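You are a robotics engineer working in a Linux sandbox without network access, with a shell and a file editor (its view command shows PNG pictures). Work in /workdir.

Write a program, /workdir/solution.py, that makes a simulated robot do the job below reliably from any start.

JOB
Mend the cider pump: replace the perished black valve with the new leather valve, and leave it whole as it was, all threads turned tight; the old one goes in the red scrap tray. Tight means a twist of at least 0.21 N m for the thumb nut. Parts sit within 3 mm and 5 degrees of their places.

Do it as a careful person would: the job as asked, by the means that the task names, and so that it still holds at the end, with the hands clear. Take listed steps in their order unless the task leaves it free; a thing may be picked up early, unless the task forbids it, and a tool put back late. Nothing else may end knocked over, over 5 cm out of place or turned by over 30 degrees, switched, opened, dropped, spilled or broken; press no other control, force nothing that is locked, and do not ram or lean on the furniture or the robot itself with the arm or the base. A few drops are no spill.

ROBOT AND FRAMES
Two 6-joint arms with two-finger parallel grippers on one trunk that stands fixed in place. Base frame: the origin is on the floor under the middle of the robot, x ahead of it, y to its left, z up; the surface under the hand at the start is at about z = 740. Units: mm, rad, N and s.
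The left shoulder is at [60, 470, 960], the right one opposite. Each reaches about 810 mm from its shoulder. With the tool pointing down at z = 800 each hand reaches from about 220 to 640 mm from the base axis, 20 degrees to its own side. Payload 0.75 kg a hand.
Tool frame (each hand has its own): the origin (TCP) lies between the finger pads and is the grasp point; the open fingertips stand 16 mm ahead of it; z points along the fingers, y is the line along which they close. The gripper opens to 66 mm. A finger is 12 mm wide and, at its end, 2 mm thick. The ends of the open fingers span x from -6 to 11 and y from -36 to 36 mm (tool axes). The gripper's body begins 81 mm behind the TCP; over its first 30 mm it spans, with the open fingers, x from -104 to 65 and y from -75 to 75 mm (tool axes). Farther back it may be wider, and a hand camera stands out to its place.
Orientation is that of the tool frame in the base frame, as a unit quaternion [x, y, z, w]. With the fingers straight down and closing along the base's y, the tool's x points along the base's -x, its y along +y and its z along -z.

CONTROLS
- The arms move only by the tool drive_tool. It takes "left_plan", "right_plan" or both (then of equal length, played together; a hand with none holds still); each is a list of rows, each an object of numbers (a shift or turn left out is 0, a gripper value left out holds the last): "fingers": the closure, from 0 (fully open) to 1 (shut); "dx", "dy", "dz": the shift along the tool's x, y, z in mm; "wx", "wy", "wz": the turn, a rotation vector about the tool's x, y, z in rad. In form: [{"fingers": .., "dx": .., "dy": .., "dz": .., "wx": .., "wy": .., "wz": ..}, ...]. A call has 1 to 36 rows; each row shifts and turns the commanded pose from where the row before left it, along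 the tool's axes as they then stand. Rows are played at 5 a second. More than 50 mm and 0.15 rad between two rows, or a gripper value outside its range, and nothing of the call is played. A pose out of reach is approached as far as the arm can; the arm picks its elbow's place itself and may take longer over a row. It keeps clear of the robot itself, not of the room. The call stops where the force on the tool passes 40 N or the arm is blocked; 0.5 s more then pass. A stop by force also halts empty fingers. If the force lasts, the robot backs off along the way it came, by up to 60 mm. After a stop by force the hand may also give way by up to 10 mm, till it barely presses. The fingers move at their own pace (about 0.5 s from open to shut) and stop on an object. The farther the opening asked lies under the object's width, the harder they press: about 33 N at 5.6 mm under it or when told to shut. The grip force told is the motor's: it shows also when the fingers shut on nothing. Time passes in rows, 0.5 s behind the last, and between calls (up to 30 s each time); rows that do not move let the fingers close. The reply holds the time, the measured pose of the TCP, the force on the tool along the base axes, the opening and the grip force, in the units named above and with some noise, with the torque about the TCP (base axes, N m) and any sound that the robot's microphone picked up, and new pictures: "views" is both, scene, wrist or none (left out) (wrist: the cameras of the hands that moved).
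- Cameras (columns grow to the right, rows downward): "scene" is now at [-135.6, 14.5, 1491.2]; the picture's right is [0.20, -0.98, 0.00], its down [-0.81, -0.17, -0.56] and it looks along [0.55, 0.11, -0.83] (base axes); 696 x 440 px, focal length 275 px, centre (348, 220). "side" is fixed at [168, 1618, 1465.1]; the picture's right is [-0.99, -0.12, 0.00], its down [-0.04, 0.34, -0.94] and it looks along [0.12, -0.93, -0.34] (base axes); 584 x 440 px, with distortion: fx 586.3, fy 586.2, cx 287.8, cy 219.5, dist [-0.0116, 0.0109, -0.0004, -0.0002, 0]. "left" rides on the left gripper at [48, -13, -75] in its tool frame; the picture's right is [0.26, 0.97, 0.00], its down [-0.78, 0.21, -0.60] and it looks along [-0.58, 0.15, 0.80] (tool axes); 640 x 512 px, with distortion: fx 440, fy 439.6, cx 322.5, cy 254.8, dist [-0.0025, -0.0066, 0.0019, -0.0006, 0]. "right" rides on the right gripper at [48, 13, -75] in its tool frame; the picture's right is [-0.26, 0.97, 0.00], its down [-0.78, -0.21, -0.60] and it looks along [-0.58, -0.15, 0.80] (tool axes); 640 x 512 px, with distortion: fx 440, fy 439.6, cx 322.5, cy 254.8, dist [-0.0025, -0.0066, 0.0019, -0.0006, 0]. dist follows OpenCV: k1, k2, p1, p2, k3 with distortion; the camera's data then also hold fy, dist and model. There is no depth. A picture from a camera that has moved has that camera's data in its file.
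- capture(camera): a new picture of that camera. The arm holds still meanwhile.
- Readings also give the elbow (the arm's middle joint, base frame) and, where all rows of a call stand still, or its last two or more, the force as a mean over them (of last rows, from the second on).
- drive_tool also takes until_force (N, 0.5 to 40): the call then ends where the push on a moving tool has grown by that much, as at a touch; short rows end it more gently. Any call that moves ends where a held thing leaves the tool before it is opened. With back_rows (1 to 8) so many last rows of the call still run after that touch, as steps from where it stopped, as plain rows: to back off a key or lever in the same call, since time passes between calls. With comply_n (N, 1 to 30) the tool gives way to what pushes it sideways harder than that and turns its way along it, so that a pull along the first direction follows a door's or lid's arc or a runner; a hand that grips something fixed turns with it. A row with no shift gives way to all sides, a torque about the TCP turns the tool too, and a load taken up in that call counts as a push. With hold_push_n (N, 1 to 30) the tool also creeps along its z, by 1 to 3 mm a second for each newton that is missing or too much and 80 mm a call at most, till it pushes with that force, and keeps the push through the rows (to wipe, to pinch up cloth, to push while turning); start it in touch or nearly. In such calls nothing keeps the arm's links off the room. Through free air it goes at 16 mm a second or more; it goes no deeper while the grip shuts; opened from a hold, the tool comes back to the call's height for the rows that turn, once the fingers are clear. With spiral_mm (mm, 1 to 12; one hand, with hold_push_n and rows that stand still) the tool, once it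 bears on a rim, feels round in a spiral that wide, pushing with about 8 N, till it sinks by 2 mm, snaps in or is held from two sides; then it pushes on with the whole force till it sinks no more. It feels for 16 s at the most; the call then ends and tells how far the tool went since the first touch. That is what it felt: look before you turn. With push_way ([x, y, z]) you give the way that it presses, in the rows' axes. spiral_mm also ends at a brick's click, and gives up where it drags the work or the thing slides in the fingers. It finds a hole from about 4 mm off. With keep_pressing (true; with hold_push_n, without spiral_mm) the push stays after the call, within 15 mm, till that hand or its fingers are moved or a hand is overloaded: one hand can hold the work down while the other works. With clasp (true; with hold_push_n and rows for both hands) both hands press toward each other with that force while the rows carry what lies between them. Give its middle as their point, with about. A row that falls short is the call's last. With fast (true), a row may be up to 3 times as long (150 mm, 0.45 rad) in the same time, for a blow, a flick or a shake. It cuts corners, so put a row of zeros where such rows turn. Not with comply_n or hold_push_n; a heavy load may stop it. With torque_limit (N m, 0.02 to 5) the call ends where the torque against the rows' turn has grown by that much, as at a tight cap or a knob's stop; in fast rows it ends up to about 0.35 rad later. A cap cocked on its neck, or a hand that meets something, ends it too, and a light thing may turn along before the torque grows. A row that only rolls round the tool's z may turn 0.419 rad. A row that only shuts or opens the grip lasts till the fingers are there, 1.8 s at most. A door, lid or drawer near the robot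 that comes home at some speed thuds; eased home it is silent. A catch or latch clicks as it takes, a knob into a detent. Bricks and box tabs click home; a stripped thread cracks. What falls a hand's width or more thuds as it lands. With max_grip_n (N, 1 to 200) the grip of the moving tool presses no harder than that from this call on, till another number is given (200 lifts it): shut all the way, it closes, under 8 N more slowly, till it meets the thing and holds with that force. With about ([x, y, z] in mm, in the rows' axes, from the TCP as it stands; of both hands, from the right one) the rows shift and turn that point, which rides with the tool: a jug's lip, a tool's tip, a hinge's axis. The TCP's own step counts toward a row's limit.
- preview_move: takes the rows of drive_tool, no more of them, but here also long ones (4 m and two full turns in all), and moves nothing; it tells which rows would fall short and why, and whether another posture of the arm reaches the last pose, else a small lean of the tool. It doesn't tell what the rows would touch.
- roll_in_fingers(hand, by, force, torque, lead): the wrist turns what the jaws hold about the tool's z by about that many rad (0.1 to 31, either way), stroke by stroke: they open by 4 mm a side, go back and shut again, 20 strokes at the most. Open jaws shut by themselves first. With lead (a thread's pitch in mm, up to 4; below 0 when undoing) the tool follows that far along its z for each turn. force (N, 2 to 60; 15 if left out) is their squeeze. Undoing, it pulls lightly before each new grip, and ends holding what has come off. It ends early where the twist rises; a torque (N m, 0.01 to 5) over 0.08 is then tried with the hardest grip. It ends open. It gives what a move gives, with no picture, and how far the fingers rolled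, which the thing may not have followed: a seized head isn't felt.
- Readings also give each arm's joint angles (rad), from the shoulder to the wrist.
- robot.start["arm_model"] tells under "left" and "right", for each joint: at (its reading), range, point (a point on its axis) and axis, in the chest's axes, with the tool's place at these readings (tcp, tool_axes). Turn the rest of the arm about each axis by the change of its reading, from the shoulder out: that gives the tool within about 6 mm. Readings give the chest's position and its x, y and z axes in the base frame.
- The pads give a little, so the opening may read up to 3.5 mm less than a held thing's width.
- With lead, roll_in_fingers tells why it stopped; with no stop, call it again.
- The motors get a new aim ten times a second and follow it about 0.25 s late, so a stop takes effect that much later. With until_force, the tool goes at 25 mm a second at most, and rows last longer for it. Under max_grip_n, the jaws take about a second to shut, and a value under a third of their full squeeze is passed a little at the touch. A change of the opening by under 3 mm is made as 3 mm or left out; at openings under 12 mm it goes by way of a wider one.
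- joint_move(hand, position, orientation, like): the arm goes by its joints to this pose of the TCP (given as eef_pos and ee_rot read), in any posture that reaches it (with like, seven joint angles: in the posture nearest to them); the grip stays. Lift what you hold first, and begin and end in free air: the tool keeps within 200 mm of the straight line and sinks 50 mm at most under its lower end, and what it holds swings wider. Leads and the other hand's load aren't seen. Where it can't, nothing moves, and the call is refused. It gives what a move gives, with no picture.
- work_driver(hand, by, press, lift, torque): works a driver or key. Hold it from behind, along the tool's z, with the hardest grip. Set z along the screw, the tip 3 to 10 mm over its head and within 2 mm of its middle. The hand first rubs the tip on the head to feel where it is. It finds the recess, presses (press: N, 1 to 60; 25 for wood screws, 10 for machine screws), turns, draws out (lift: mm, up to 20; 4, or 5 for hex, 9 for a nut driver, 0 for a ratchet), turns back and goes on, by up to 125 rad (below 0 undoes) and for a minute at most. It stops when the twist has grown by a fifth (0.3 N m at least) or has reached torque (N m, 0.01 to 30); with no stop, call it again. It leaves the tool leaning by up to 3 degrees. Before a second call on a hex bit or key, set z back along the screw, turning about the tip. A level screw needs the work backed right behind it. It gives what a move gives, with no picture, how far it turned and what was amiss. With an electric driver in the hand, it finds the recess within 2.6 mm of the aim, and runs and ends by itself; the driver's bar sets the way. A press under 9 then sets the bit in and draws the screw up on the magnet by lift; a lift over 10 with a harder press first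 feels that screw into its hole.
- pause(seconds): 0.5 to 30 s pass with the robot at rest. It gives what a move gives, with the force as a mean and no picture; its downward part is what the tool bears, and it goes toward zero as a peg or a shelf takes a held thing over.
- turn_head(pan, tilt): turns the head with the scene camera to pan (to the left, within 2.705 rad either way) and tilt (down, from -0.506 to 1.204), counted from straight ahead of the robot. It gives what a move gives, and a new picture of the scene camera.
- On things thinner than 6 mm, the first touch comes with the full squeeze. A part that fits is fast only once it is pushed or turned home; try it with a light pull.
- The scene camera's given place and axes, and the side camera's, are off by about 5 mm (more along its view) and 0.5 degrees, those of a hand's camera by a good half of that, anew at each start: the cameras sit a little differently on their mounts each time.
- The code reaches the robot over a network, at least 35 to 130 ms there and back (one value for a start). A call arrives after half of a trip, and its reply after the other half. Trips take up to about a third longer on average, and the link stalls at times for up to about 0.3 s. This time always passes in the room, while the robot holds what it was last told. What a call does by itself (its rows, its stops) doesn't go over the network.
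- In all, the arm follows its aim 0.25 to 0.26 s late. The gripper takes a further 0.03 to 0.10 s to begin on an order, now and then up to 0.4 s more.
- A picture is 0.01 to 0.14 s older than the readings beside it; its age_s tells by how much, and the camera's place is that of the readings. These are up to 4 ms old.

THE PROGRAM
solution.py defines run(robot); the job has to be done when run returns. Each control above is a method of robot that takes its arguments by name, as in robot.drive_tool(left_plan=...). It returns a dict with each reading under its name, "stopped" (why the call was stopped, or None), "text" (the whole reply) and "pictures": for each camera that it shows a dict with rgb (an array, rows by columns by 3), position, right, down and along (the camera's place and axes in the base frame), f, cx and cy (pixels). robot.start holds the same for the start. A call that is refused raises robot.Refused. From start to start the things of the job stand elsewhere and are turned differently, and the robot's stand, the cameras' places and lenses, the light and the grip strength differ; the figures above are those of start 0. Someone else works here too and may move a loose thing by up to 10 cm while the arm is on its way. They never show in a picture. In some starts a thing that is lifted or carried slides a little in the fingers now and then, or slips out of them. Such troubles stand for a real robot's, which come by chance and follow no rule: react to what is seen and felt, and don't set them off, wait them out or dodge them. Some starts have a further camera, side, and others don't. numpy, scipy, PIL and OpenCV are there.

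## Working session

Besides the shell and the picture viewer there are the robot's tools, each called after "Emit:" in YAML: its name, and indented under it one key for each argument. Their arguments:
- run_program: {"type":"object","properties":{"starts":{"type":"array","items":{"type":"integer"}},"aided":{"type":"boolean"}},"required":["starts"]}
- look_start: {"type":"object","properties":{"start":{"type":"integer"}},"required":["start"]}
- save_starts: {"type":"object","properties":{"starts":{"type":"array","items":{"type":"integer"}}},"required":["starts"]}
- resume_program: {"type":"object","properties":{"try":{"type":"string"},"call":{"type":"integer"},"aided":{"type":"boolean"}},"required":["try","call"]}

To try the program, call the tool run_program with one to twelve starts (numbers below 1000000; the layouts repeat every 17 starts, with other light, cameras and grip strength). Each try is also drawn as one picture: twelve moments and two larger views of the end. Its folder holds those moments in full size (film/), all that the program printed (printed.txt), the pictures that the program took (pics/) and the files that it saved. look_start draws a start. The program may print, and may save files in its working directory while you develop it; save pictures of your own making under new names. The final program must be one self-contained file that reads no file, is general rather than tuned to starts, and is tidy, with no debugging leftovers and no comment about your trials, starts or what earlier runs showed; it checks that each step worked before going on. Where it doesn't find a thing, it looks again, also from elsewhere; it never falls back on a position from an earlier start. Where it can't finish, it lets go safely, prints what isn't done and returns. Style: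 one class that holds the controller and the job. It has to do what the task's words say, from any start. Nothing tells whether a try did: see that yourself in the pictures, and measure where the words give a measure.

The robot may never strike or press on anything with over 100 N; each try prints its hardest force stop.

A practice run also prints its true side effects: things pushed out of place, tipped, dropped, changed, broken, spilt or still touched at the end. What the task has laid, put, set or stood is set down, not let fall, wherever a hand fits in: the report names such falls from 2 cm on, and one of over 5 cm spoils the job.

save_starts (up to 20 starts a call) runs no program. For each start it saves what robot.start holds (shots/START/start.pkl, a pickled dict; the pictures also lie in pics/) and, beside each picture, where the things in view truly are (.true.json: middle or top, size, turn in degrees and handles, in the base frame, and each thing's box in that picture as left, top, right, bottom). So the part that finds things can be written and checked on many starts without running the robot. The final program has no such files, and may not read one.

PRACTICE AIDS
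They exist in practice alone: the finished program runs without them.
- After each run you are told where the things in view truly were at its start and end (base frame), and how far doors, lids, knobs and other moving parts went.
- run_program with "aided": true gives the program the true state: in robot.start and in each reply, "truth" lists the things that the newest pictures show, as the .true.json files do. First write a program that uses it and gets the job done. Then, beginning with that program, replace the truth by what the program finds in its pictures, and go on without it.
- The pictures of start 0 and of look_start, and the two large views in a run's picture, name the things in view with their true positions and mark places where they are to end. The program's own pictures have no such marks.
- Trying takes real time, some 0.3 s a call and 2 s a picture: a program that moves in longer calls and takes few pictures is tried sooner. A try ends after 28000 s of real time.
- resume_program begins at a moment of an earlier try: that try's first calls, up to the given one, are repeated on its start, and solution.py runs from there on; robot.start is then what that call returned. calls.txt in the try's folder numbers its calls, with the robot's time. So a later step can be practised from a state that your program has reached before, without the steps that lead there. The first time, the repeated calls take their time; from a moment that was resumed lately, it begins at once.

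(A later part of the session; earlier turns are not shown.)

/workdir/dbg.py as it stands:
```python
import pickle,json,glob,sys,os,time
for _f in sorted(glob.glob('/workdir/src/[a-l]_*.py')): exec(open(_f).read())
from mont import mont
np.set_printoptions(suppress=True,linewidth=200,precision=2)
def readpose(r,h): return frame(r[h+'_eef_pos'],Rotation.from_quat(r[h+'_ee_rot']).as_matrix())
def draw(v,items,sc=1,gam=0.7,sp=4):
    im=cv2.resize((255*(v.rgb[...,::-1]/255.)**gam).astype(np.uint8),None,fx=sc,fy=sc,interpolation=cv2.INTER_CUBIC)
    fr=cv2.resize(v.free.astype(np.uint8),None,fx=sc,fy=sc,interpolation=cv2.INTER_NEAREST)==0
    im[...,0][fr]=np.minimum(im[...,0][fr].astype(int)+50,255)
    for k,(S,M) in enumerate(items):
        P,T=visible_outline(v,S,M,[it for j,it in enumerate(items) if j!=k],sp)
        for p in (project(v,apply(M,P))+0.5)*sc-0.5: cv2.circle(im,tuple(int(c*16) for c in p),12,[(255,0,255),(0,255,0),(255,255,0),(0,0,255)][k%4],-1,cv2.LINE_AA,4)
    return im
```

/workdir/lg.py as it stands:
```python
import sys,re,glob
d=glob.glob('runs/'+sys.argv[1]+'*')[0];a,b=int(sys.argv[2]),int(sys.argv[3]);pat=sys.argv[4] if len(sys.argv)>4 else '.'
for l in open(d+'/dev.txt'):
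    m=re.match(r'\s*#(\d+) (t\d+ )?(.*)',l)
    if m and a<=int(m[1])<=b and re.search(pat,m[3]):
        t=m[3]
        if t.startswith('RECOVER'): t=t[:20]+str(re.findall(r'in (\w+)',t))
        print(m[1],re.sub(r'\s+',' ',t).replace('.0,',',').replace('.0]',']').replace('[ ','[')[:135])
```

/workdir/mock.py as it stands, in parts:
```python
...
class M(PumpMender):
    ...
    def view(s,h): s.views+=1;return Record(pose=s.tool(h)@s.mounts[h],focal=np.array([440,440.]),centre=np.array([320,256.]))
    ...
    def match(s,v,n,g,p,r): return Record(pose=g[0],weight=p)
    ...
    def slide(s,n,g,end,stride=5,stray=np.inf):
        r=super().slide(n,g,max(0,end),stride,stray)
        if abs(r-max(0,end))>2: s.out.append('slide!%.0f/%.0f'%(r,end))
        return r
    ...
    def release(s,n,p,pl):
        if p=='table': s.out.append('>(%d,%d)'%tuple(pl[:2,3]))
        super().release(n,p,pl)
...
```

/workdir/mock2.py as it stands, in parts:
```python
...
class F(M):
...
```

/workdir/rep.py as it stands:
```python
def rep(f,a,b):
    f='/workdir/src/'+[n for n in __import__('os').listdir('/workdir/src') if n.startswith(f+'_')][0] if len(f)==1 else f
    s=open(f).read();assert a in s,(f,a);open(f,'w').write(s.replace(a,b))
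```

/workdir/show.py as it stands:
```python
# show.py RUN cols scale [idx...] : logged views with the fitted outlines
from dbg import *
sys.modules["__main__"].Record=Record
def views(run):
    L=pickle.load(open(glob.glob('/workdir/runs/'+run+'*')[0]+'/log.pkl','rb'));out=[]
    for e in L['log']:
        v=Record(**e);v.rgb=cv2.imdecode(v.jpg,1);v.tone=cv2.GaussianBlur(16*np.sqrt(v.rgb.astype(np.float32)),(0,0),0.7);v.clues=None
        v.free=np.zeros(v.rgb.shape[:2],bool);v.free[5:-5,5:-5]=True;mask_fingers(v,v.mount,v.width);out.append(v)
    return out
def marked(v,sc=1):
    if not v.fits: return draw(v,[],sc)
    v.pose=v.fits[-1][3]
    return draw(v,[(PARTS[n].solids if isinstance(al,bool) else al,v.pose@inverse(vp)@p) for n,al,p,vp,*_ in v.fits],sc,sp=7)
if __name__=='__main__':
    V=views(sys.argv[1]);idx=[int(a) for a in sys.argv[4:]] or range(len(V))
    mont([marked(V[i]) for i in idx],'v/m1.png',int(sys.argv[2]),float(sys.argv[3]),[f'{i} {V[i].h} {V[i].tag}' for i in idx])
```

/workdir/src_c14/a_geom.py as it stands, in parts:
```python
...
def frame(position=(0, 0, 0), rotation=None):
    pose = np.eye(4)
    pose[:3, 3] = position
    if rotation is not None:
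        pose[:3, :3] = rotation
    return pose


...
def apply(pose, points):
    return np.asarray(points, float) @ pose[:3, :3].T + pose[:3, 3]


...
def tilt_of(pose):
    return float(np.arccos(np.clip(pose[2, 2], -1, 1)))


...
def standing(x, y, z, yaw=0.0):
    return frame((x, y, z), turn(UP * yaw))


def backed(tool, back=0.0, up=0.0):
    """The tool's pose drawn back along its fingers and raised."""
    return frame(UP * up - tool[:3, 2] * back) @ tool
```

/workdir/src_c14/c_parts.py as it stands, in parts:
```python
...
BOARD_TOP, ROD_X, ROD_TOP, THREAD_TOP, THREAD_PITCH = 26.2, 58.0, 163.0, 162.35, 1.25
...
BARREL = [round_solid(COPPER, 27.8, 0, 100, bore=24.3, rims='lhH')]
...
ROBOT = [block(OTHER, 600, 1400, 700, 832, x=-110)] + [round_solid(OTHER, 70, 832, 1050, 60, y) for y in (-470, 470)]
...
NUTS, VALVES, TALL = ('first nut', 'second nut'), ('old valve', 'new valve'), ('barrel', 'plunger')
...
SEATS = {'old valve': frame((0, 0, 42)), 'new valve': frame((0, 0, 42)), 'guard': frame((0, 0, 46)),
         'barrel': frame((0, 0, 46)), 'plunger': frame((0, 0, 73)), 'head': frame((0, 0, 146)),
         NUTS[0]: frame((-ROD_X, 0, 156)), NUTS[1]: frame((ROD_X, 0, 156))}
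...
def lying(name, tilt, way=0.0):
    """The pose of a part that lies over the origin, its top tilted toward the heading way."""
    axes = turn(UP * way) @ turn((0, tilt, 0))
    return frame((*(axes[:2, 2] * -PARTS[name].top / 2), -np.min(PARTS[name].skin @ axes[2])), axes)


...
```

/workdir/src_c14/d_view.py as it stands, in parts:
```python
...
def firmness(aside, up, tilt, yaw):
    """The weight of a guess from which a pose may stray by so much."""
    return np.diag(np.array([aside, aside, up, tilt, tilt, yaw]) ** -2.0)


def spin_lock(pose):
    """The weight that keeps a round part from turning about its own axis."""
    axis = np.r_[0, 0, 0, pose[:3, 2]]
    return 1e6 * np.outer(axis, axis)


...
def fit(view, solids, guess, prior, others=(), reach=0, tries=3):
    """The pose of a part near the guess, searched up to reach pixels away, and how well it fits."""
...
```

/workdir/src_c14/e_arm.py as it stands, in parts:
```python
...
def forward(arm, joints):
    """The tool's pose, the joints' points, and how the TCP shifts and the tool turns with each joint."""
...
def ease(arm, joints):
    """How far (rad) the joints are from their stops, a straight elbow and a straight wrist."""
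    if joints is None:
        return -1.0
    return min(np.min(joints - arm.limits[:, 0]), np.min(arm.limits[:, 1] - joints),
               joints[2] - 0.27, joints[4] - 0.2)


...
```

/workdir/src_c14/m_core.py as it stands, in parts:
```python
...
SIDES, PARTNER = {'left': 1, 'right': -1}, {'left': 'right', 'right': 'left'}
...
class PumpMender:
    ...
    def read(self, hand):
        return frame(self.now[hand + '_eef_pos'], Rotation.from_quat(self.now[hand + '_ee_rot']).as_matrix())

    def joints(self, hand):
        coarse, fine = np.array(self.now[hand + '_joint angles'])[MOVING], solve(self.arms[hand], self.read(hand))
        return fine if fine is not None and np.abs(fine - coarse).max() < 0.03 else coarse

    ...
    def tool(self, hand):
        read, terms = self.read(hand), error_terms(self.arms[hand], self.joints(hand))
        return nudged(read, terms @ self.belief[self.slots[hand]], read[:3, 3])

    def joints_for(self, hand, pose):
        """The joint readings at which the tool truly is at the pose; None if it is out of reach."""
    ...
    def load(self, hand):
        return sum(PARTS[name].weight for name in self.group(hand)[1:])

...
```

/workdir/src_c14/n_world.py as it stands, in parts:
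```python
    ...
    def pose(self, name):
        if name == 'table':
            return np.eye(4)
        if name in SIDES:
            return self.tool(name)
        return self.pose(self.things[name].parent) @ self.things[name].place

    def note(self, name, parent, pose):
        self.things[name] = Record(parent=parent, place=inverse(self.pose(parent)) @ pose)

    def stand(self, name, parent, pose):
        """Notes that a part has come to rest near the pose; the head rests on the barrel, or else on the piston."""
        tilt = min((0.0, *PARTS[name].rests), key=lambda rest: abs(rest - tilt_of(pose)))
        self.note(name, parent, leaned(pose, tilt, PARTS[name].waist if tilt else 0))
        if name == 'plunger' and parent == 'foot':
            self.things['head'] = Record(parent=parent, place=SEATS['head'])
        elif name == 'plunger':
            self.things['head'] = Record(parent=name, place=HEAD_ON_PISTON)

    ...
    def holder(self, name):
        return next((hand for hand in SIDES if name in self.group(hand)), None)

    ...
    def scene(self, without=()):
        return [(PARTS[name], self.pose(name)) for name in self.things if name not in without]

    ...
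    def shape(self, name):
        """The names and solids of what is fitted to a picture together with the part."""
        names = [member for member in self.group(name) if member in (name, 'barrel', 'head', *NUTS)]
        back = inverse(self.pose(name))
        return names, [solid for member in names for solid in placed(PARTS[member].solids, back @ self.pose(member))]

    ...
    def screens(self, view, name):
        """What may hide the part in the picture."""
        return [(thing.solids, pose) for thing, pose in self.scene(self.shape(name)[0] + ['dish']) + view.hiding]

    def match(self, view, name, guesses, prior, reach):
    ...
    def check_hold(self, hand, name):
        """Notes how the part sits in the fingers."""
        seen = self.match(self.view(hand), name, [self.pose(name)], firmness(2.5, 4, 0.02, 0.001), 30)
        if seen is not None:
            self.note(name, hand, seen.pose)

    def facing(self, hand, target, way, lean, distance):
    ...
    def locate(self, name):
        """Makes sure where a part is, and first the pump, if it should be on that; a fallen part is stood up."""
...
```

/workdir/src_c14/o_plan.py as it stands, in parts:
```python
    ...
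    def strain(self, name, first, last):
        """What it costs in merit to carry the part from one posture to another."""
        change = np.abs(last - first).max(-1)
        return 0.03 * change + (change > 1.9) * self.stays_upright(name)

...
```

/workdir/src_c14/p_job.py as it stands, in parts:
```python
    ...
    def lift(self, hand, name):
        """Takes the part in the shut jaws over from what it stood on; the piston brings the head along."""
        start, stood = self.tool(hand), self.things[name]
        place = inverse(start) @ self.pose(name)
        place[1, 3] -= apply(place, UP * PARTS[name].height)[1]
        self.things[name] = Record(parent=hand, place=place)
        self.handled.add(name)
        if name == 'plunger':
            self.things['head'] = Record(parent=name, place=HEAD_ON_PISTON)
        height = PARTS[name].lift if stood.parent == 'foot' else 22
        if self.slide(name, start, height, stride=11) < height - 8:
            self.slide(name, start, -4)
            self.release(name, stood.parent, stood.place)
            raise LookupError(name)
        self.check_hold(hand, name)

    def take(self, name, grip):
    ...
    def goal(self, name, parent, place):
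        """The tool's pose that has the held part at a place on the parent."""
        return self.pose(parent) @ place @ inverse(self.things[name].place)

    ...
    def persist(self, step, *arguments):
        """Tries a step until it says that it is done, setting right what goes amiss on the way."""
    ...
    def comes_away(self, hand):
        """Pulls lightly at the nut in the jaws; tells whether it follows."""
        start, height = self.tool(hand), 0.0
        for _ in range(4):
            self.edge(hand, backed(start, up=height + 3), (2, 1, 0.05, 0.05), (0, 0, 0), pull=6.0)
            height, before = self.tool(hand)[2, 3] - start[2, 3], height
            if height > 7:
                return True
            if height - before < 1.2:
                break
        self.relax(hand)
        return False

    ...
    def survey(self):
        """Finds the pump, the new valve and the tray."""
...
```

```bash
cd /workdir; cat > t77.py <<'EOF'
from show import *
V=views('045_start222');v=V[139];g=v.world['barrel']
print(g[:3,3],v.tool[:3,3])
for dz in (0,-6,-12,-18,-24):
    f=fit(v,BARREL,backed(g,up=dz),firmness(2.5,4,.02,.001)+spin_lock(g),[],30)
    print(dz,(f.pose[:3,3]-g[:3,3]).round(1),'q%.2f c%.2f n%d'%(f.quality,f.colour,f.count),np.degrees(tilt_of(f.pose)))
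for i in (141,142,150,151,153):
    v=V[i];g=v.fits[-1][2]
    for oth in ([],[(ROBOT,np.eye(4))]):
        f=fit(v,BARREL,g,firmness(25,20,.04,.2)+spin_lock(g),oth,24);print(i,apply(f.pose,(0,0,50)).round(1),'q%.2f c%.2f n%d'%(f.quality,f.colour,f.count),end=' | ')
    print()
EOF
python3 t77.py; cat src/f_body.py; cat mock2.py
```

```text
[284.17 239.76 765.97] [288.12 243.87 855.32]
0 [-1.4 -0.2  1.4] q0.64 c0.51 n100 0.8141531206682655
-6 [-1.3 -0.1 -9. ] q0.57 c0.64 n77 0.5607255399966032
-12 [-1.2 -0.  -9.2] q0.57 c0.64 n77 0.4644489705876795
-18 [  3.2  -3.6 -23.8] q0.72 c0.84 n192 1.6961093397010234
-24 [ -1.5  -0.  -24.7] q0.95 c0.92 n67 0.5478349828567738
141 [243.1 298.4 758.4] q0.55 c0.52 n92 | 141 [237.  297.6 766.6] q1.00 c0.73 n47 | 
142 [242.4 297.1 760.3] q0.58 c0.47 n92 | 142 [237.  298.  768.4] q0.98 c0.64 n49 | 
150 [237.7 299.8 766.8] q0.56 c0.46 n114 | 150 [237.2 299.8 767.1] q1.00 c0.65 n59 | 
151 [237.1 298.7 767.3] q0.60 c0.49 n113 | 151 [236.9 298.8 767.6] q0.99 c0.64 n59 | 
153 [237.4 300.3 767.5] q0.47 c0.46 n132 | 153 [237.4 300.3 767.5] q0.98 c0.82 n60 | 

# ---------------------------------------------------------------- the room that a hand takes up

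# Cross sections of a finger along the tool's z: z, least and most x, least and most y beyond the half opening.
FINGER_SECTIONS = np.array([(-76, -21, 21, 0, 24), (-62, -27, 28, 4, 24), (-46, -27, 28, 5, 23),
                            (-20, -15, 19, 3, 14), (0, -8, 13, 1, 6.5), (16.4, -2, 8, 0, 1.5)], float)
HAND_BOXES = [((-21, -75, -104), (21, 75, -74)), ((-104, -27, -142), (-50, 27, -88)),
              ((-50, -20, -136), (-21, 20, -96)), ((21, -28, -95), (62, 28, -66)),
              ((-32, -32, -160), (45, 32, -104)), ((-32, -32, -222), (32, 32, -160))]


def box(low, high, girth=0.0):
    return Record(stuff=OTHER, place=frame(np.add(low, high) / 2), half=np.abs(np.subtract(high, low)) / 2 + girth)


def finger_section(z):
    return [np.interp(z, FINGER_SECTIONS[:, 0], column) for column in FINGER_SECTIONS.T[1:]]


def finger_skin():
    points = []
    for z in np.linspace(FINGER_SECTIONS[0, 0], FINGER_SECTIONS[-1, 0], 19):
        x0, x1, y0, y1 = finger_section(z)
        points += [(x, y, z) for x in np.linspace(x0, x1, int((x1 - x0) / 6) + 2) for y in (y0, y1)]
        points += [(x, (y0 + y1) / 2, z) for x in (x0, x1)]
    return np.array(points)


HAND_SKIN, FINGER_SKIN = skin([box(low, high) for low, high in HAND_BOXES], 9.0), finger_skin()


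def hand_skin(width, tips=True):
    fingers = FINGER_SKIN if tips else FINGER_SKIN[FINGER_SKIN[:, 2] < 3]
    return np.vstack([HAND_SKIN] + [finger_points(fingers, width, side) for side in (-1, 1)])


def limb(arm, joints, width, girth):
    """The hand and forearm as a thing in the tool's axes, grown by the girth."""
    tool, points, _ = forward(arm, joints)
    solids = [box(low, high, girth) for low, high in HAND_BOXES]
    solids.append(pipe(OTHER, 36 + girth, *apply(inverse(tool), points[[4, 2]])))
    for side, (low, high) in product((-1, 1), ((-76, -40), (-40, -20), (-20, -7), (-7, 5), (5, 16))):
        x0, x1, y0, y1 = finger_section(0.7 * low + 0.3 * high)
        solids.append(box(*finger_points([(x0, y0, low), (x1, y1, high)], width, side), girth))
    return Record(solids=solids, radius=np.inf, top=np.inf)


def room(arm, joints, tool, points, scene):
    """How much room the forearm and the points (tool axes) have, in margins, which grow away from the TCP."""
    elbow, wrist = forward(arm, joints)[1][[2, 4]]
    margins = np.r_[2 + 0.05 * np.linalg.norm(points, axis=1), [12] * 6]
    girths = np.r_[np.zeros(len(points)), [36] * 6]
    points = np.vstack([apply(tool, points), np.linspace(wrist, elbow, 6)])
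    least = min(3.0, np.min((points[:, 2] - TABLE - girths) / margins))
    behind = points[:, 0] < 280
    if behind.any():
        least = min(least, np.min((distance(ROBOT, np.eye(4), points[behind]) - girths[behind]) / margins[behind]))
    for thing, pose in scene:
        away, reach = (points - pose[:3, 3]) @ pose[:3, :3], girths + 3 * margins
        near = (np.hypot(away[:, 0], away[:, 1]) < thing.radius + reach) & (away[:, 2] < thing.top + reach)
        if near.any():
            least = min(least, np.min((distance(thing.solids, pose, points[near]) - girths[near]) / margins[near]))
    return least


def turned(hold, angle, upright):
    """The hold turned anticlockwise about the part's axis, or else about the tool's own."""
    return standing(0, 0, 0, angle) @ hold if upright else hold @ standing(0, 0, 0, -angle)


def longest_run(flags):
    """Where the longest run of true flags begins, and how long it is."""
    changes = np.flatnonzero(np.diff(np.r_[0, flags, 0]))
    return max(zip(changes[::2], changes[1::2] - changes[::2]), key=lambda run: run[1], default=(0, 0))


def safest(merits):
    """Of merits all round a circle, the best one among good neighbours."""
    near = sum(np.roll(np.maximum(merits, 0), shift) * (9 - abs(shift)) for shift in range(-8, 9))
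    return int(np.argmax(merits + near / 400))
# fallen parts: mock2.py name seed...
from mock import *
class F(M):
    def discover(s,v,n,*a): return True if 'dish' in s.things else super().discover(v,n)
    def release(s,n,p,pl):
        t=tilt_of(pl);h=s.holder(n);s.out.append('>t%.2f l%.2f'%(t,np.arccos(-s.tool(h)[2,2])*np.sign(-s.tool(h)[2,0])))
        super().release(n,p,pl)
        B={'barrel':[(.5,0),(9,np.pi/2)],'guard':[(.85,0),(1.95,np.pi/2),(9,np.pi)],'new valve':[(1.25,0),(9,np.pi)],'plunger':[(.4,0),(9,.72)]}.get(n,[(.66,0),(1.25,.91),(2.05,np.pi/2),(9,np.pi)])
        r=next(b for a,b in B if t<a);m=s.middle(n)
        s.note(n,'table',standing(m[0],m[1],740)@lying(n,r,heading(pl[:3,2])))
    def take(s,n,g):
        T=s.pose(n)@g.hold;s.out.append('%s l%.2f m%.1f'%(g.hand[0],np.arccos(-T[2,2])*np.sign(-T[2,0]),g.merit));PumpMender.take(s,n,g)
name=sys.argv[1]
for i in map(int,sys.argv[2:]):
    r=np.random.default_rng(i);m=F(i%17);m.survey();t=time.time();t0=m.robot.t
    order=[*NUTS,'plunger','barrel','guard']
    for n in order[:order.index(name)+1 if name in order else 5] if name not in NUTS else [name]:
        if n!=name: m.stand(n,'table',m.parking(n)[0])
    while 1:
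        P=standing(r.uniform(250,480),r.uniform(-400,400),740)@lying(name,r.choice(PARTS[name].rests),r.uniform(-np.pi,np.pi))
        if min(distance(th.solids,p,apply(P,PARTS[name].skin)).min() for th,p in m.scene([name,'head']))>12: break
    m.stand(name,'table',P);m.handled.add(name);m.out=[]
    try: m.persist(lambda n:m.locate(name) or True,name);res='OK'
    except Exception as e:
        res='FAIL %r'%e
        if not isinstance(e,RuntimeError): import traceback;traceback.print_exc()
    print(i,P[:2,3].round(),'t%.2f w%.1f'%(tilt_of(P),heading(P[:3,2])),res,'sim %.0f cpu %.0f'%(m.robot.t-t0,time.time()-t),' '.join(o for o in m.out if 'RECOVER' not in o),flush=True)
```

```bash
cd /workdir; cat > e15.py <<'EOF'
from rep import rep
rep('n','''        return [(thing.solids, pose) for thing, pose in self.scene(self.shape(name)[0] + ['dish']) + view.hiding]
''','''        things = self.scene(self.shape(name)[0] + ['dish']) + view.hiding
        return [(thing.solids, pose) for thing, pose in things] + [(ROBOT, np.eye(4))]
''')
rep('n','''        """Notes how the part sits in the fingers."""
        seen = self.match(self.view(hand), name, [self.pose(name)], firmness(2.5, 4, 0.02, 0.001), 30)
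        if seen is not None:
            self.note(name, hand, seen.pose)
''','''        """Notes how the part sits in the fingers; gives how far it has slid down in them."""
        pose = self.pose(name)
        guesses = [backed(pose, up=-drop) for drop in ((0, 12, 24) if name == 'barrel' else (0,))]
        seen = self.match(self.view(hand), name, guesses, firmness(2.5, 4, 0.02, 0.001), 30)
        if seen is not None:
            self.note(name, hand, seen.pose)
        return pose[2, 3] - self.pose(name)[2, 3]
''')
rep('p','''        if self.slide(name, start, height, stride=11) < height - 8:
            self.slide(name, start, -4)
            self.release(name, stood.parent, stood.place)
            raise LookupError(name)
        self.check_hold(hand, name)
''','''        if self.slide(name, start, height, stride=11) < height - 8 or self.check_hold(hand, name) > 9:
            self.slide(name, self.goal(name, stood.parent, stood.place), -4)
            self.release(name, stood.parent, stood.place)
            raise LookupError(name)
''')
rep('p','''            if height > 7:
                return True
            if height - before < 1.2:
                break
''','''            if self.now[hand + '_contact_force'][2] < -14:
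                break
            if height > 7:
                return True
            if height - before < 1.2:
                break
''')
rep('p','"""Pulls lightly at the nut in the jaws; tells whether it follows."""','"""Pulls lightly at the nut in the jaws; tells whether it follows without the weight of the pump."""')
rep('n','''        """Notes that a part has come to rest near the pose; the head rests on the barrel, or else on the piston."""
''','''        """Notes that a part has come to rest near the pose.

        A nut on the pump is on its rod; the head rests on the barrel, or else on the piston."""
''')
rep('n','''        if name == 'plunger' and parent == 'foot':
''','''        if name in NUTS and parent == 'foot':
            self.things[name].place = frame((*SEATS[name][:2, 3], min(self.things[name].place[2, 3], ROD_TOP)))
        elif name == 'plunger' and parent == 'foot':
''')
EOF
python3 e15.py; grep -n "contact_force" mock.py | head -2; cat > t78.py <<'EOF'
import sys
sys.argv=['x','barrel']
exec(open('mock2.py').read().split("name=sys.argv")[0])
for P in [(237,299,.5),(237,299,.5+np.pi),(231,301,1.57),(245,200,0),(250,330,2.4),(225,-300,1.4),(255,-250,.1)]:
    m=F(1);m.survey();t=time.time();t0=m.robot.t
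    for n,p in (('plunger',(274,447)),(NUTS[0],(409,206)),(NUTS[1],(379,-155))): m.stand(n,'table',standing(*p,740,-1.4))
    m.things['new valve']=Record(parent='foot',place=SEATS['new valve'])
    m.stand('barrel','table',standing(*P[:2],740)@lying('barrel',np.pi/2,P[2]));m.handled.add('barrel');m.out=[]
    try: m.persist(lambda n:m.locate('barrel') or True,'barrel');res='OK'
    except RuntimeError as e: res='FAIL %r'%e
    print(P,res,'sim %.0f cpu %.0f'%(m.robot.t-t0,time.time()-t),' '.join(o for o in m.out if 'RECOVER' not in o),flush=True)
EOF
OMP_NUM_THREADS=1 python3 t78.py
```

```text
(237, 299, 0.5) OK sim 42 cpu 5 l l-0.74 m1.0 >t0.00 l0.82 >(285,280)
(237, 299, 3.641592653589793) OK sim 78 cpu 18 l l0.30 m1.0 >t1.57 l0.30 >(299,280) l l-0.74 m1.0 >t0.00 l0.82 >(285,280)
(231, 301, 1.57) FAIL RuntimeError('I cannot get at the fallen barrel') sim 7 cpu 2 
(245, 200, 0) OK sim 42 cpu 6 l l-0.74 m1.0 >t0.00 l0.82 >(285,280)
(250, 330, 2.4) OK sim 76 cpu 18 l l-0.30 m1.0 >t1.58 l-0.30 >(299,280) l l-0.74 m1.0 >t0.00 l0.82 >(285,280)
(225, -300, 1.4) FAIL RuntimeError('I cannot get at the fallen barrel') sim 5 cpu 1 
(255, -250, 0.1) OK sim 37 cpu 6 r l-0.74 m1.0 >t0.00 l0.82 >(317,-400)
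```

```bash
cd /workdir; for r in runs/045_start*; do echo "${r: -3} $(awk '/=== STEP/{printf " |%s:", $5} /wring/{printf " %s", $4}' $r/dev.txt | sed 's/.*|14:/14:/') || gates: $(awk '/gate /{printf " %s", substr($4,1,3); g=1} /slide/{if(g) printf "."} /rise/{if(g) printf "%s", $4; g=0} ' $r/dev.txt)"; done; python3 lg.py 045_start212 705 735 | grep -v "foot ok" | cut -c1-150;  python3 lg.py 045_start212 1015 1045 | grep -v "foot ok" | cut -c1-150; python3 lg.py 045_start219 925 987 | grep -v "foot ok" | cut -c1-150
```

```text
212 14: 0.47 |15: 0.29 0.39 |16: 0.34 |17: || gates:  new....1.9 gua....0.5 bar....13.7 bar...-0.3 plu...12.2
213 14: 0.38 |15: 0.35 |16: 0.62 |17: || gates:  new...0.7 gua...0.8 bar...14.0 bar...0.1 plu...13.0
214 14: 0.36 |15: 0.41 |16: || gates:  new...0.7 gua...-0.2 bar...13.7 bar...-1.0 plu....-0.2
215 14: 0.47 |15: 0.31 0.36 |16: 0.55 |17: || gates:  new...2.5 gua...-0.1 bar...14.0 bar...-0.8 plu...1.3
216 14: 0.45 |15: 0.30 0.37 |16: 0.41 |17: || gates:  new...1.3 gua...-1.5 bar...12.7 bar...-1.2 plu...2.0
217 14: 0.38 |15: 0.31 0.40 |16: 0.53 |17: || gates:  new...0.6 gua...0.2 bar....14.5 bar...-0.8 plu...1.2
218 14: 0.10 0.41 |15: 0.28 0.38 |16: 0.52 |17: || gates:  new...4.9 gua...-0.5 bar...12.9 bar...0.1 plu....1.0
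219 14: 0.40 |15: 0.39 |16: second 0.39 |17: || gates:  new...1.3 gua...-0.4 bar...14.9 bar....-0.3 plu...0.1
220 14: 0.40 |15: 0.38 |16: 0.42 |17: || gates:  new...1.3 gua....0.5 bar...12.8 bar...-1.1 plu...-0.2
221 14: 0.39 |15: 0.31 0.41 |16: 0.63 |17: || gates:  new...0.2 gua...1.5 bar...12.6 bar...-0.6 plu...-0.1
222  |0: |1: |2: |3: |4: |5: |6: |7: |8: |9: || gates:  new...1.6 gua...-0.6
223 14: 0.42 |15: 0.39 |16: 0.36 |17: || gates:  new...0.8 gua...-0.1 bar...13.6 bar...-0.8 plu...0.1
706 settle x8 [0.7 0.5 2.1] [-1.1 1.4 -0.7]
708 clamp right old valve 24.2 33.5
711 slide to 32 x3: 31.2 aside [-0.4 0. 0.3] [0.2 0.8] F [2.3, 6.7, -5]
712 v93 old valve ok q0.57 c0.97 n191 d [1.6 1.1 -1.1] tilt 3.5 
714 went right [597.4 -252.8 785.2] off [0.8 -4.4 -1. ] 7s
715 v94 old valve ok q0.58 c0.98 n189 d [0.4 -0.2 -0. ] tilt 0.8 
719 settle x3 [-2.7 0.5 -4.5] [0.3 0.6 -1.1]
722 slide to -14 x3: 14.5 aside [0.1 0.2 -1.2] [-3.1 0.3] F [-1.5, -1.9, 12.5]
722 RECOVER None ['ution['scrap', 'put']
724 went right [441. -314. 795.2] off [-2.1 -1.5 -0.9] 4s
725 v95 old valve ok q0.80 c0.99 n190 d [0.8 -1.6 -0.2] tilt 2.1 
726 settle x0 [1. 0.6 1.3] [-0.1 0.1 -0.1]
731 slide to -14 x5: -0.3 aside [0.6 0.2 -2.3] [-1.5 0.1] F [-8.2, -1.3, 21.2]
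731 release old valve tilt 0.00
735 v96 old valve ok q0.86 c0.86 n205 d [-0.4 0.4 -0.4] tilt 0.4 
1015 v153 head ok q0.82 c0.60 n204 d [415.1 65.5 885.9] tilt 1.1 
1015 rise 1.2
1015 release plunger tilt 0.00
1019 v154 head ok q0.82 c0.50 n210 d [414.8 65.6 885.7] tilt 0.7 
1019 rise 0.5
1019 === STEP 11 second nut
1019 turning True right span 0.8 lean 0.19
1019 take second nut right lean 0.19 merit 1.02 to [427.8 9.4 903. ]
1021 went left [300. 380. 1060.] off [0.6 0.5 0.5] 3s
1022 went right [448.4 -207.2 789.9] off [-1.6 -1.4 -1.5] 3s
1023 v155 second nut ok q0.90 c0.80 n121 d [-0.8 -1.2 1.9] tilt 0.3 
1024 settle x0 [-0.3 0.4 1.2] [-0.1 -0.2 0.1]
1025 v156 second nut ok q0.88 c0.76 n133 d [0.1 0. -0. ] tilt 0.6 
1031 settle x5 [-0.1 0.5 -0.6] [-0.3 -0.2 0.3]
1033 clamp right second nut 26.4 33.2
1035 slide to 22 x2: 23.0 aside [-0.1 0.5 -0.9] [-1.1 -0. ] F [5.4, 2.6, -5.4]
1036 v157 second nut ok q0.88 c0.79 n97 d [0.1 0.1 -0.1] tilt 0.8 
1036 RECOVER None ['y", l['start_thread', 'bring']
1037 went right [445.2 -202.4 792.4] off [0.3 -0.9 1.3] 3s
1038 v158 second nut ok q0.94 c0.70 n97 d [0. 0.1 -0.1] tilt 0.0 
1039 settle x0 [2.1 1.6 1.1] [0.1 -0.2 -0.3]
1044 slide to -14 x5: 0.1 aside [-0.7 0.5 0.8] [-1.5 -1.5] F [-7.1, -5.3, 18.6]
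1044 release second nut tilt 0.00
932 settle x8 [0.1 0.7 0.7] [1.1 -0.4 -0.1]
934 clamp left second nut 27.1 32.7
944 RECOVER second nut [['wring', 'twist']
947 went left [299.6 123.2 1032.2] off [2.9 1.2 1. ] 3s
949 went left [298.8 74.1 1073.2] off [0.3 1.5 -0.4] 2s
950 v134 second nut ok q0.91 c0.75 n55 d [-0.1 0.2 -0. ] tilt 0.0 
950 turning False left span 1.2 lean 0.00
952 went left [397.8 54.9 948. ] off [-0.5 -0.4 1.3] 4s
953 v135 second nut ok q0.93 c0.41 n118 d [0. 0.5 -0.1] tilt 0.0 
954 settle x0 [0.4 0.1 -1.1] [0.1 -0. -0.2]
955 v136 second nut ok q0.95 c0.34 n129 d [0.2 0.4 0. ] tilt 0.0 
956 settle x0 [0.1 0.2 -0.8] [-0.1 -0.1 0.3]
958 clamp left second nut 27.1 32.7
959 STOP stopped in row 2 (left hand): the torque grew by the amount asked; the commanded pose is now the measured one
961 v137 second nut ok q0.99 c0.33 n151 d [-0. 0.2 -0. ] tilt 0.1 
967 settle x5 [-0.5 0.2 0.7] [0.4 0.1 -0.1]
969 clamp left second nut 27.1 33.0
975 wring 0.39 x7 25.4
978 === STEP 17 old valve
979 went left [300. 380. 1060.] off [1.6 1.3 -3. ] 4s
980 went right [421.8 -189.9 1094.4] off [-0.3 0.8 -0.4] 3s
981 v138 tray ok q0.93 c0.84 n200 d [596.8 -135.7 734.5] tilt 1.3 
981 discover tray 420 True tilt 0.00
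982 went right [502.3 -138.8 907.1] off [0.5 -0.6 1. ] 5s
983 v139 tray ok q0.80 c0.88 n335 d [1.5 0.3 -0. ] tilt 1.8 
984 went right [506.1 -137.8 911.8] off [-0.1 0.6 0.2] 2s
985 v140 old valve ok q0.93 c0.51 n107 d [0.9 0.7 -0.5] tilt 0.2 
987 went right [300. -380. 1060.] off [-0. 1.2 0.2] 3s
```

```bash
cd /workdir; python3 lg.py 045_start212 1044 1085 | grep -v "foot ok" | cut -c1-150 | head -24; echo; python3 lg.py 045_start212 975 1016 | grep -v "foot ok" | cut -c1-150; echo; awk '/STEP 10 /,/STEP 11 /' runs/045_start213/dev.txt | grep -v "foot ok" | tail -28 | cut -c1-150; python3 show.py 045_start212 3 0.66 93 94 96 97 98 99
```

```text
1044 slide to -14 x5: 0.1 aside [-0.7 0.5 0.8] [-1.5 -1.5] F [-7.1, -5.3, 18.6]
1044 release second nut tilt 0.00
1048 v159 second nut ok q0.84 c0.79 n125 d [-0.1 0.7 -0.7] tilt 0.8 
1048 turning True right span 0.8 lean 0.19
1048 take second nut right lean 0.19 merit 1.02 to [427.8 9.4 903. ]
1050 went right [447. -205.4 790.5] off [-0.1 0.4 1. ] 2s
1051 v160 second nut ok q0.86 c0.81 n120 d [-0.2 -0.8 0.5] tilt 0.1 
1052 settle x0 [0.1 -0. 1.5] [0.1 -0.2 -0.1]
1053 v161 second nut ok q0.89 c0.76 n133 d [0.1 -0.6 0.8] tilt 0.1 
1056 settle x2 [-0.8 -0.1 -0.3] [-0.4 0. 0.1]
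1058 clamp right second nut 25.9 33.0
1060 slide to 22 x2: 21.7 aside [0.1 -0.1 -0.9] [1.5 0.8] F [2.2, 3.1, -5.2]
1061 v162 second nut ok q0.90 c0.78 n93 d [0.2 0.8 0.4] tilt 0.6 
1062 went right [427.9 7.3 942.9] off [-2.1 -0.3 0.5] 3s
1063 v163 second nut ok q0.90 c0.70 n90 d [-0.3 0.4 0.3] tilt 0.1 
1064 v164 second nut ok q0.91 c0.69 n90 d [-0.2 0.3 -0.2] tilt 0.2 
1073 settle x8 [1. 0.4 0.7] [-1.2 0.2 1.4]
1077 slide to -5 x4: 0.1 aside [-1.4 0.4 1.6] [-0.4 -1.6] F [1.5, 1.9, 8.5]
1080 pull False 0.1 25.0
1082 === STEP 12 first nut
1082 turning True left span 1.1 lean 0.00
1082 take first nut left lean 0.00 merit 1.03 to [401.3 122. 903. ]
1084 went right [300. -380. 1060.] off [0.6 0.7 2.6] 4s
1085 went left [413.4 239.3 790.6] off [1.3 0.3 0.2] 3s

979 slide to -2 x11: 0.9 aside [-0.9 0.2 -0. ] [-1.8 0.6] F [-3.3, 6.7, 2.9]
980 v150 head ok q0.83 c0.48 n180 d [414.2 66.2 897.2] tilt 0.8 
980 rise 12.2
987 slide to 78 x7: 80.3 aside [0.4 0.7 -0. ] [-0.2 0.5] F [-1.2, 4.3, -8.7]
988 v151 plunger ok q0.89 c0.49 n316 d [1.6 0.1 -0.1] tilt 1.4 
990 went right [286.6 -112.9 1037.4] off [0.5 -1.3 -0.2] 5s
991 v152 plunger ok q0.85 c0.57 n313 d [0.1 -0.3 0.1] tilt 1.6 
993 slide to 70 x2: 70.1 aside [-0.3 0.2 0.1] [0.7 -0.8] F [-2.3, 5.4, -5.8]
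998 settle x5 [0.4 0.1 -1.1] [0.2 0.2 -0.2]
1003 slide to 56 x5: 56.3 aside [-0.6 -0. -0.4] [-0.3 0.9] F [-1.4, 0.8, -4.2]
1014 slide to -2 x11: 0.7 aside [-0.4 0.3 0.2] [-2.2 1.1] F [-1.3, 3.3, 1.1]
1015 v153 head ok q0.82 c0.60 n204 d [415.1 65.5 885.9] tilt 1.1 
1015 rise 1.2
1015 release plunger tilt 0.00

  #613 t928 slide to -2 x11: 0.1 aside [-0.4  0.6 -0.3] [-2.4  0.7] F [-2.5, 3.5, 3.1]
  #614 t928 v98 head ok q0.81 c0.53 n123 d [373.8 114.4 896.1] tilt 0.5 
  #614 t928 rise 10.7
  #621 t936 slide to 78 x7: 77.2 aside [0.5 0.7 0.6] [-0.1 -0.3] F [2.5, -6.1, -8.6]
  #622 t936 v99 plunger ok q0.85 c0.54 n245 d [-0.3 -0.3  0.1] tilt 1.0 
  #623 t940 went right [ 426.6  -96.3 1034.4] off [0.4 1.  0. ] 4s
  #624 t940 v100 plunger ok q0.85 c0.65 n278 d [0.5 0.3 0.6] tilt 1.2 
  #625 t941 slide to 70 x1: 69.4 aside [-0.5  0.6 -0.3] [ 0.8 -1.4] F [-1.2, 3.5, -4.3]
  #631 t948 settle x6 [-0.  -0.3  0.2] [-0.2  0.8 -0.6]
  #634 t950 slide to 56 x3: 57.9 aside [-1.1  0.8 -0.2] [-1.8  0.3] F [-1.7, 4.1, -1.0]
  #644 t960 slide to -2 x10: 0.9 aside [-0.1  1.   0.2] [-2.5  0.9] F [-2.2, 0.8, 2.8]
  #645 t960 v101 head ok q0.85 c0.61 n175 d [372.6 114.7 897.6] tilt 1.2 
  #645 t960 rise 13.1
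  #653 t969 slide to 78 x8: 77.5 aside [0.8 1.  0.8] [-0.2 -0.2] F [2.5, -6.3, -7.7]
  #654 t969 v102 plunger ok q0.86 c0.66 n280 d [-0.4 -1.6  1.6] tilt 1.2 
  #655 t973 went right [ 209.5 -108.3 1072.3] off [ 0.7 -0.2 -0.8] 4s
  #656 t973 v103 plunger ok q0.84 c0.56 n249 d [-0.9  0.9 -2.1] tilt 1.1 
  #657 t975 slide to 70 x1: 68.7 aside [0.2 0.2 0.4] [ 0.5 -0.1] F [-1.6, 4.0, -4.7]
  #657 t975 settle x0 [ 0.5 -0.1 -0.7] [0.2 0.2 0.4]
  #661 t979 slide to 56 x4: 56.3 aside [-0.3  0.1  0. ] [-0.1  1. ] F [0.2, -0.1, -2.3]
  #671 t989 slide to -2 x10: 0.6 aside [-0.3  0.7  0.4] [-2.5  1.3] F [-1.4, 3.6, 3.0]
  #672 t989 v104 head ok q0.79 c0.51 n143 d [373.5 114.5 885.9] tilt 0.4 
  #672 t989 rise 0.4
  #672 t989 release plunger tilt 0.00
  #676 t993 v105 head ok q0.85 c0.51 n155 d [373.4 114.4 885.7] tilt 0.1 
  #676 t993 rise -0.2
Done: put back the plunger with the head
  #676 t993 === STEP 11 second nut
```

View /workdir/v/m1.png

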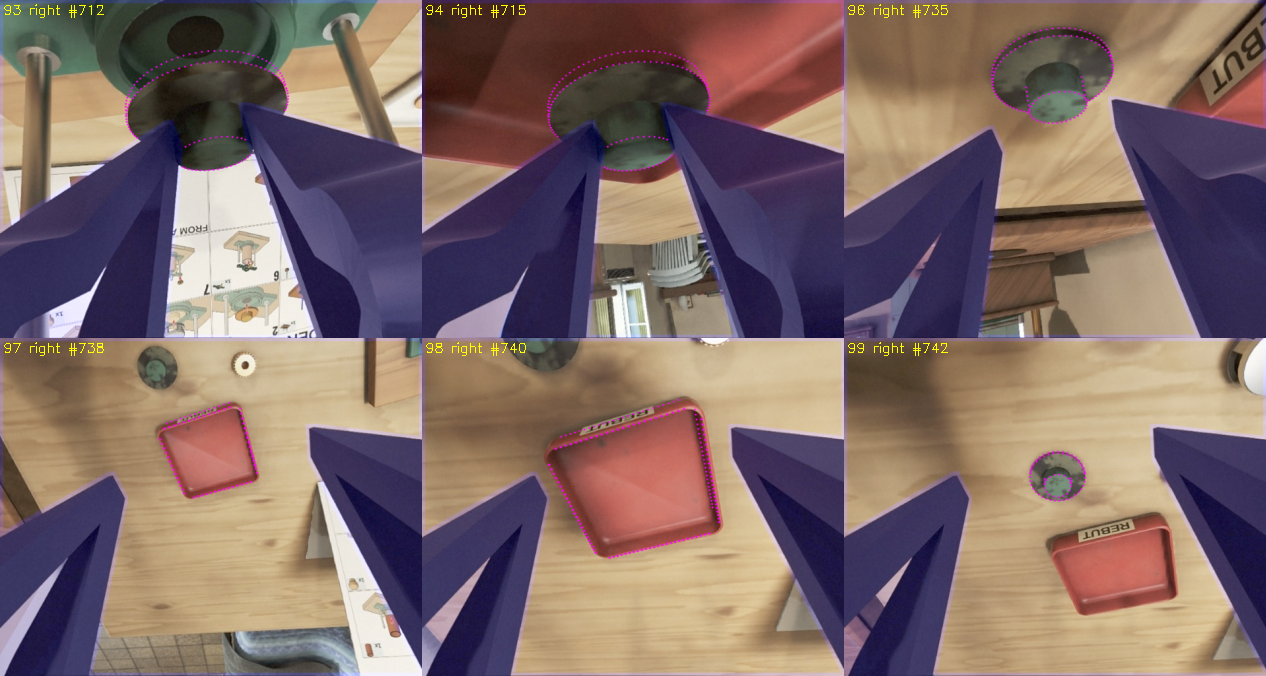

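```bash
cd /workdir; for r in runs/04[45]_start*; do echo "${r: -3} $(awk '/STEP 6 /,/STEP 7 /' $r/dev.txt | grep -E "take old|slide to -14|tray ok.*d \[ *[0-9]{3}" | sed -E 's/ +#[0-9]+ t[0-9]+ //; s/aside.*F/F/; s/tilt.*//; s/v[0-9]+ tray ok q[0-9.]+ c[0-9.]+ n[0-9]+ d/tray/; s/take old valve//; s/slide to -14/put/' | tr '\n' ' ' | tr -s ' ' | cut -c1-420)"; done
```

```text
200 tray [ 496.7 -372. 741. ] right lean 0.00 merit 0.98 to [ 502.5 -371.3 739.6] put x4: 3.0 F [-6.3, -1.2, 14.0] tray [ 508.7 -371.7 727.1] 
201 tray [ 553.4 -219.7 727.6] right lean 0.60 merit 1.03 to [ 548.6 -220.3 740.6] put x5: 3.7 F [-2.6, -1.2, 10.6] tray [ 548.6 -220.2 735.8] 
202 tray [ 589.3 -135.8 745.2] left lean 0.60 merit 0.96 to [285. -40. 740.] put x5: -0.6 F [-4.8, 8.8, 13.2] right lean 0.60 merit 1.02 to [ 595.8 -134.8 741.1] tray [ 594.4 -132.6 735.3] right lean 0.60 merit 1.00 to [ 597.2 -133.7 739.4] put x4: 6.4 F [-3.1, -3.8, 7.9] tray [ 595.5 -132.3 734.2] 
203 tray [ 507.5 -218.4 745.4] right lean 0.60 merit 1.03 to [ 513.1 -215.8 739.1] put x5: 4.8 F [-3.1, -2.4, 12.5] tray [ 512.1 -217.2 736. ] 
204 
205 tray [ 525.6 -225.5 738. ] right lean 0.60 merit 0.97 to [ 522.8 -227. 746.8] put x5: -2.8 F [-3.9, -2.3, 13.1] tray [ 526.1 -226.4 736.6] 
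206 tray [ 476.6 -184.6 744.9] right lean 0.60 merit 1.04 to [ 483.1 -182.3 737.9] put x4: 5.6 F [-2.0, -3.2, 10.9] tray [ 484.1 -183. 732.1] 
207 tray [ 453.3 -308.7 737.5] right lean 0.60 merit 1.03 to [ 453.8 -309.9 741.2] put x5: 1.8 F [-5.1, -2.1, 15.2] tray [ 453.8 -313.7 736. ] 
208 tray [ 556.6 -250.2 742.2] right lean 0.60 merit 1.03 to [ 560.7 -248.4 738.7] put x5: 4.4 F [-3.2, -1.5, 9.7] tray [ 569.4 -246. 728. ] 
209 tray [ 447.1 -249.5 728.2] right lean 0.60 merit 1.03 to [ 444.3 -252.7 739. ] put x4: 5.5 F [-5.8, -3.9, 13.8] tray [ 449.2 -247.4 731.1] 
210 tray [ 497.1 -310.7 736.2] right lean 0.60 merit 1.02 to [ 498.2 -311. 740.8] put x4: 2.9 F [-4.7, -3.1, 11.6] tray [ 497.9 -310.3 737.2] 
211 tray [ 551.6 -171. 746.4] right lean 0.75 merit 0.74 to [ 557. -168.7 740.5] put x4: 4.1 F [-3.9, -2.3, 8.5] tray [ 560.6 -165.9 734. ] 
212 tray [ 599.3 -252. 726.6] right lean 0.60 merit 1.03 to [ 603.9 -255.2 730.1] put x3: 14.5 F [-1.5, -1.9, 12.5] put x5: -0.3 F [-8.2, -1.3, 21.2] tray [ 578.5 -258.2 727.2] right lean 0.60 merit 1.03 to [ 578.3 -258. 737.3] put x3: 7.0 F [-0.8, 0.0, 9.0] tray [ 579. -257.6 727.7] 
213 tray [ 516.2 -102.8 728.9] right lean 0.75 merit 0.90 to [ 514.9 -105.6 739.4] put x5: 4.3 F [-0.2, -0.5, 9.0] tray [ 515.5 -104. 726.8] 
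214 tray [ 475. -244.6 726.3] right lean 0.60 merit 1.04 to [ 471.4 -248.3 738.4] put x4: 4.8 F [-3.9, -3.1, 13.2] tray [ 464.7 -247.3 725.8] 
215 tray [ 545.7 -305.5 727.6] right lean 0.60 merit 1.02 to [ 540.8 -305.5 738.6] put x5: 3.4 F [-5.4, -3.1, 12.5] tray [ 537.3 -306. 735.2] 
216 tray [ 465.4 -317.2 732. ] right lean 0.60 merit 1.03 to [ 464.5 -321.1 741.2] put x5: 1.7 F [-1.9, -0.1, 16.8] tray [ 463.1 -317.9 737.3] 
217 tray [ 506.5 -367.5 733.6] right lean 0.00 merit 0.99 to [ 500.5 -369.3 745. ] put x5: -1.3 F [-4.0, -1.3, 16.0] tray [ 506.1 -367.4 733.5] 
218 tray [ 550.6 -223.1 731.3] right lean 0.60 merit 1.03 to [ 548.7 -223.1 740. ] put x3: 7.7 F [-4.2, -3.2, 10.3] tray [ 542.9 -215.1 738.7] 
219 tray [ 595.2 -134.4 733.8] left lean 0.60 merit 0.96 to [285. -40. 740.] put x5: 0.2 F [-3.1, 3.4, 9.8] right lean 0.60 merit 0.98 to [ 597.3 -134.8 739.1] put x4: 6.5 F [-8.8, -4.2, 9.9] tray [ 594.7 -134.6 734.4] 
220 tray [ 516.1 -212.5 733.9] right lean 0.60 merit 1.03 to [ 514.5 -213.3 740.1] put x5: 3.5 F [-4.0, -1.7, 10.7] tray [ 514. -212.7 734.5] 
221 tray [ 458.7 -178.7 736.5] right lean 0.75 merit 0.95 to [ 460.6 -178. 738. ] put x4: 6.0 F [-6.3, -7.2, 16.5] tray [ 443.6 -178.1 736.2] 
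222 tray [ 527.9 -227.9 726.8] right lean 0.60 merit 0.98 to [ 522.7 -231.5 740.3] put x5: 3.5 F [-2.8, -1.6, 8.8] tray [ 526.9 -227.1 728.1] 
223 tray [ 479.5 -185.6 736. ] right lean 0.60 merit 1.04 to [ 482.2 -183.3 736.7] put x4: 6.5 F [-3.1, -3.8, 12.4] tray [ 477.8 -187.7 740.8] 
```

```bash
cd /workdir; cat > t79.py <<'EOF'
from mock import *
import __main__
def resumed(run,step):
    L=pickle.load(open(f'runs/{run}/log.pkl','rb'));n,st=L['marks'][step]
    m=M(int(run.split('start')[1])%17);m.__dict__.update(pickle.loads(st['p']));m.now=dict(st['now']);m.robot.now=dict(st['now']);m.robot.now['stopped']=None
    for h in SIDES: m.robot.cmd[h]=forward(m.arms[h],m.motors[h].aim)[0];m.robot.q[h]=m.joints(h)
    return m
if __name__=='__main__':
  for run in sys.argv[1:]:
    m=resumed(run,11);old=m.best_turn
    def bt(name,parent,place,turns):
        r=old(name,parent,place,turns);h=m.holder(name);T=m.goal(name,parent,r[0])
        print(run,name,'merit %.2f'%r[1],'ease',[round(ease(m.arms[h],m.joints_for(h,t)),3) for t in (T,backed(T,up=20),backed(T,32),backed(T,32,7))],m.joints_for(h,T),'strain',m.strain(name,m.joints(h),m.joints_for(h,T)));return r
    m.best_turn=bt
    m.persist(m.start_thread,NUTS[1]);print(m.out)
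EOF
OMP_NUM_THREADS=1 python3 t79.py 045_start212 044_start201 044_start205
```

```text
045_start212 second nut merit 0.93 ease [np.float64(0.288), np.float64(0.166), np.float64(0.176), -1.0] [ 0.88  0.93  0.56  0.1   1.55 -0.85] strain 0.033039019614964006
['sec:r0.2 m1.0', 'slide!-4/-5']
044_start201 second nut merit 0.95 ease [np.float64(0.307), np.float64(0.193), np.float64(0.124), np.float64(0.028)] [ 0.91  0.91  0.58 -0.05  1.59  0.03] strain 0.046819295649268323
['sec:l0.0 m0.9', 'slide!-2/-5']
044_start205 second nut merit 0.92 ease [np.float64(0.287), np.float64(0.25), np.float64(0.36), np.float64(0.356)] [ 0.71  0.93  0.61  0.38  1.3  -0.84] strain 0.03486012886750061
['sec:r0.5 m1.0', 'slide!-2/-5']
```

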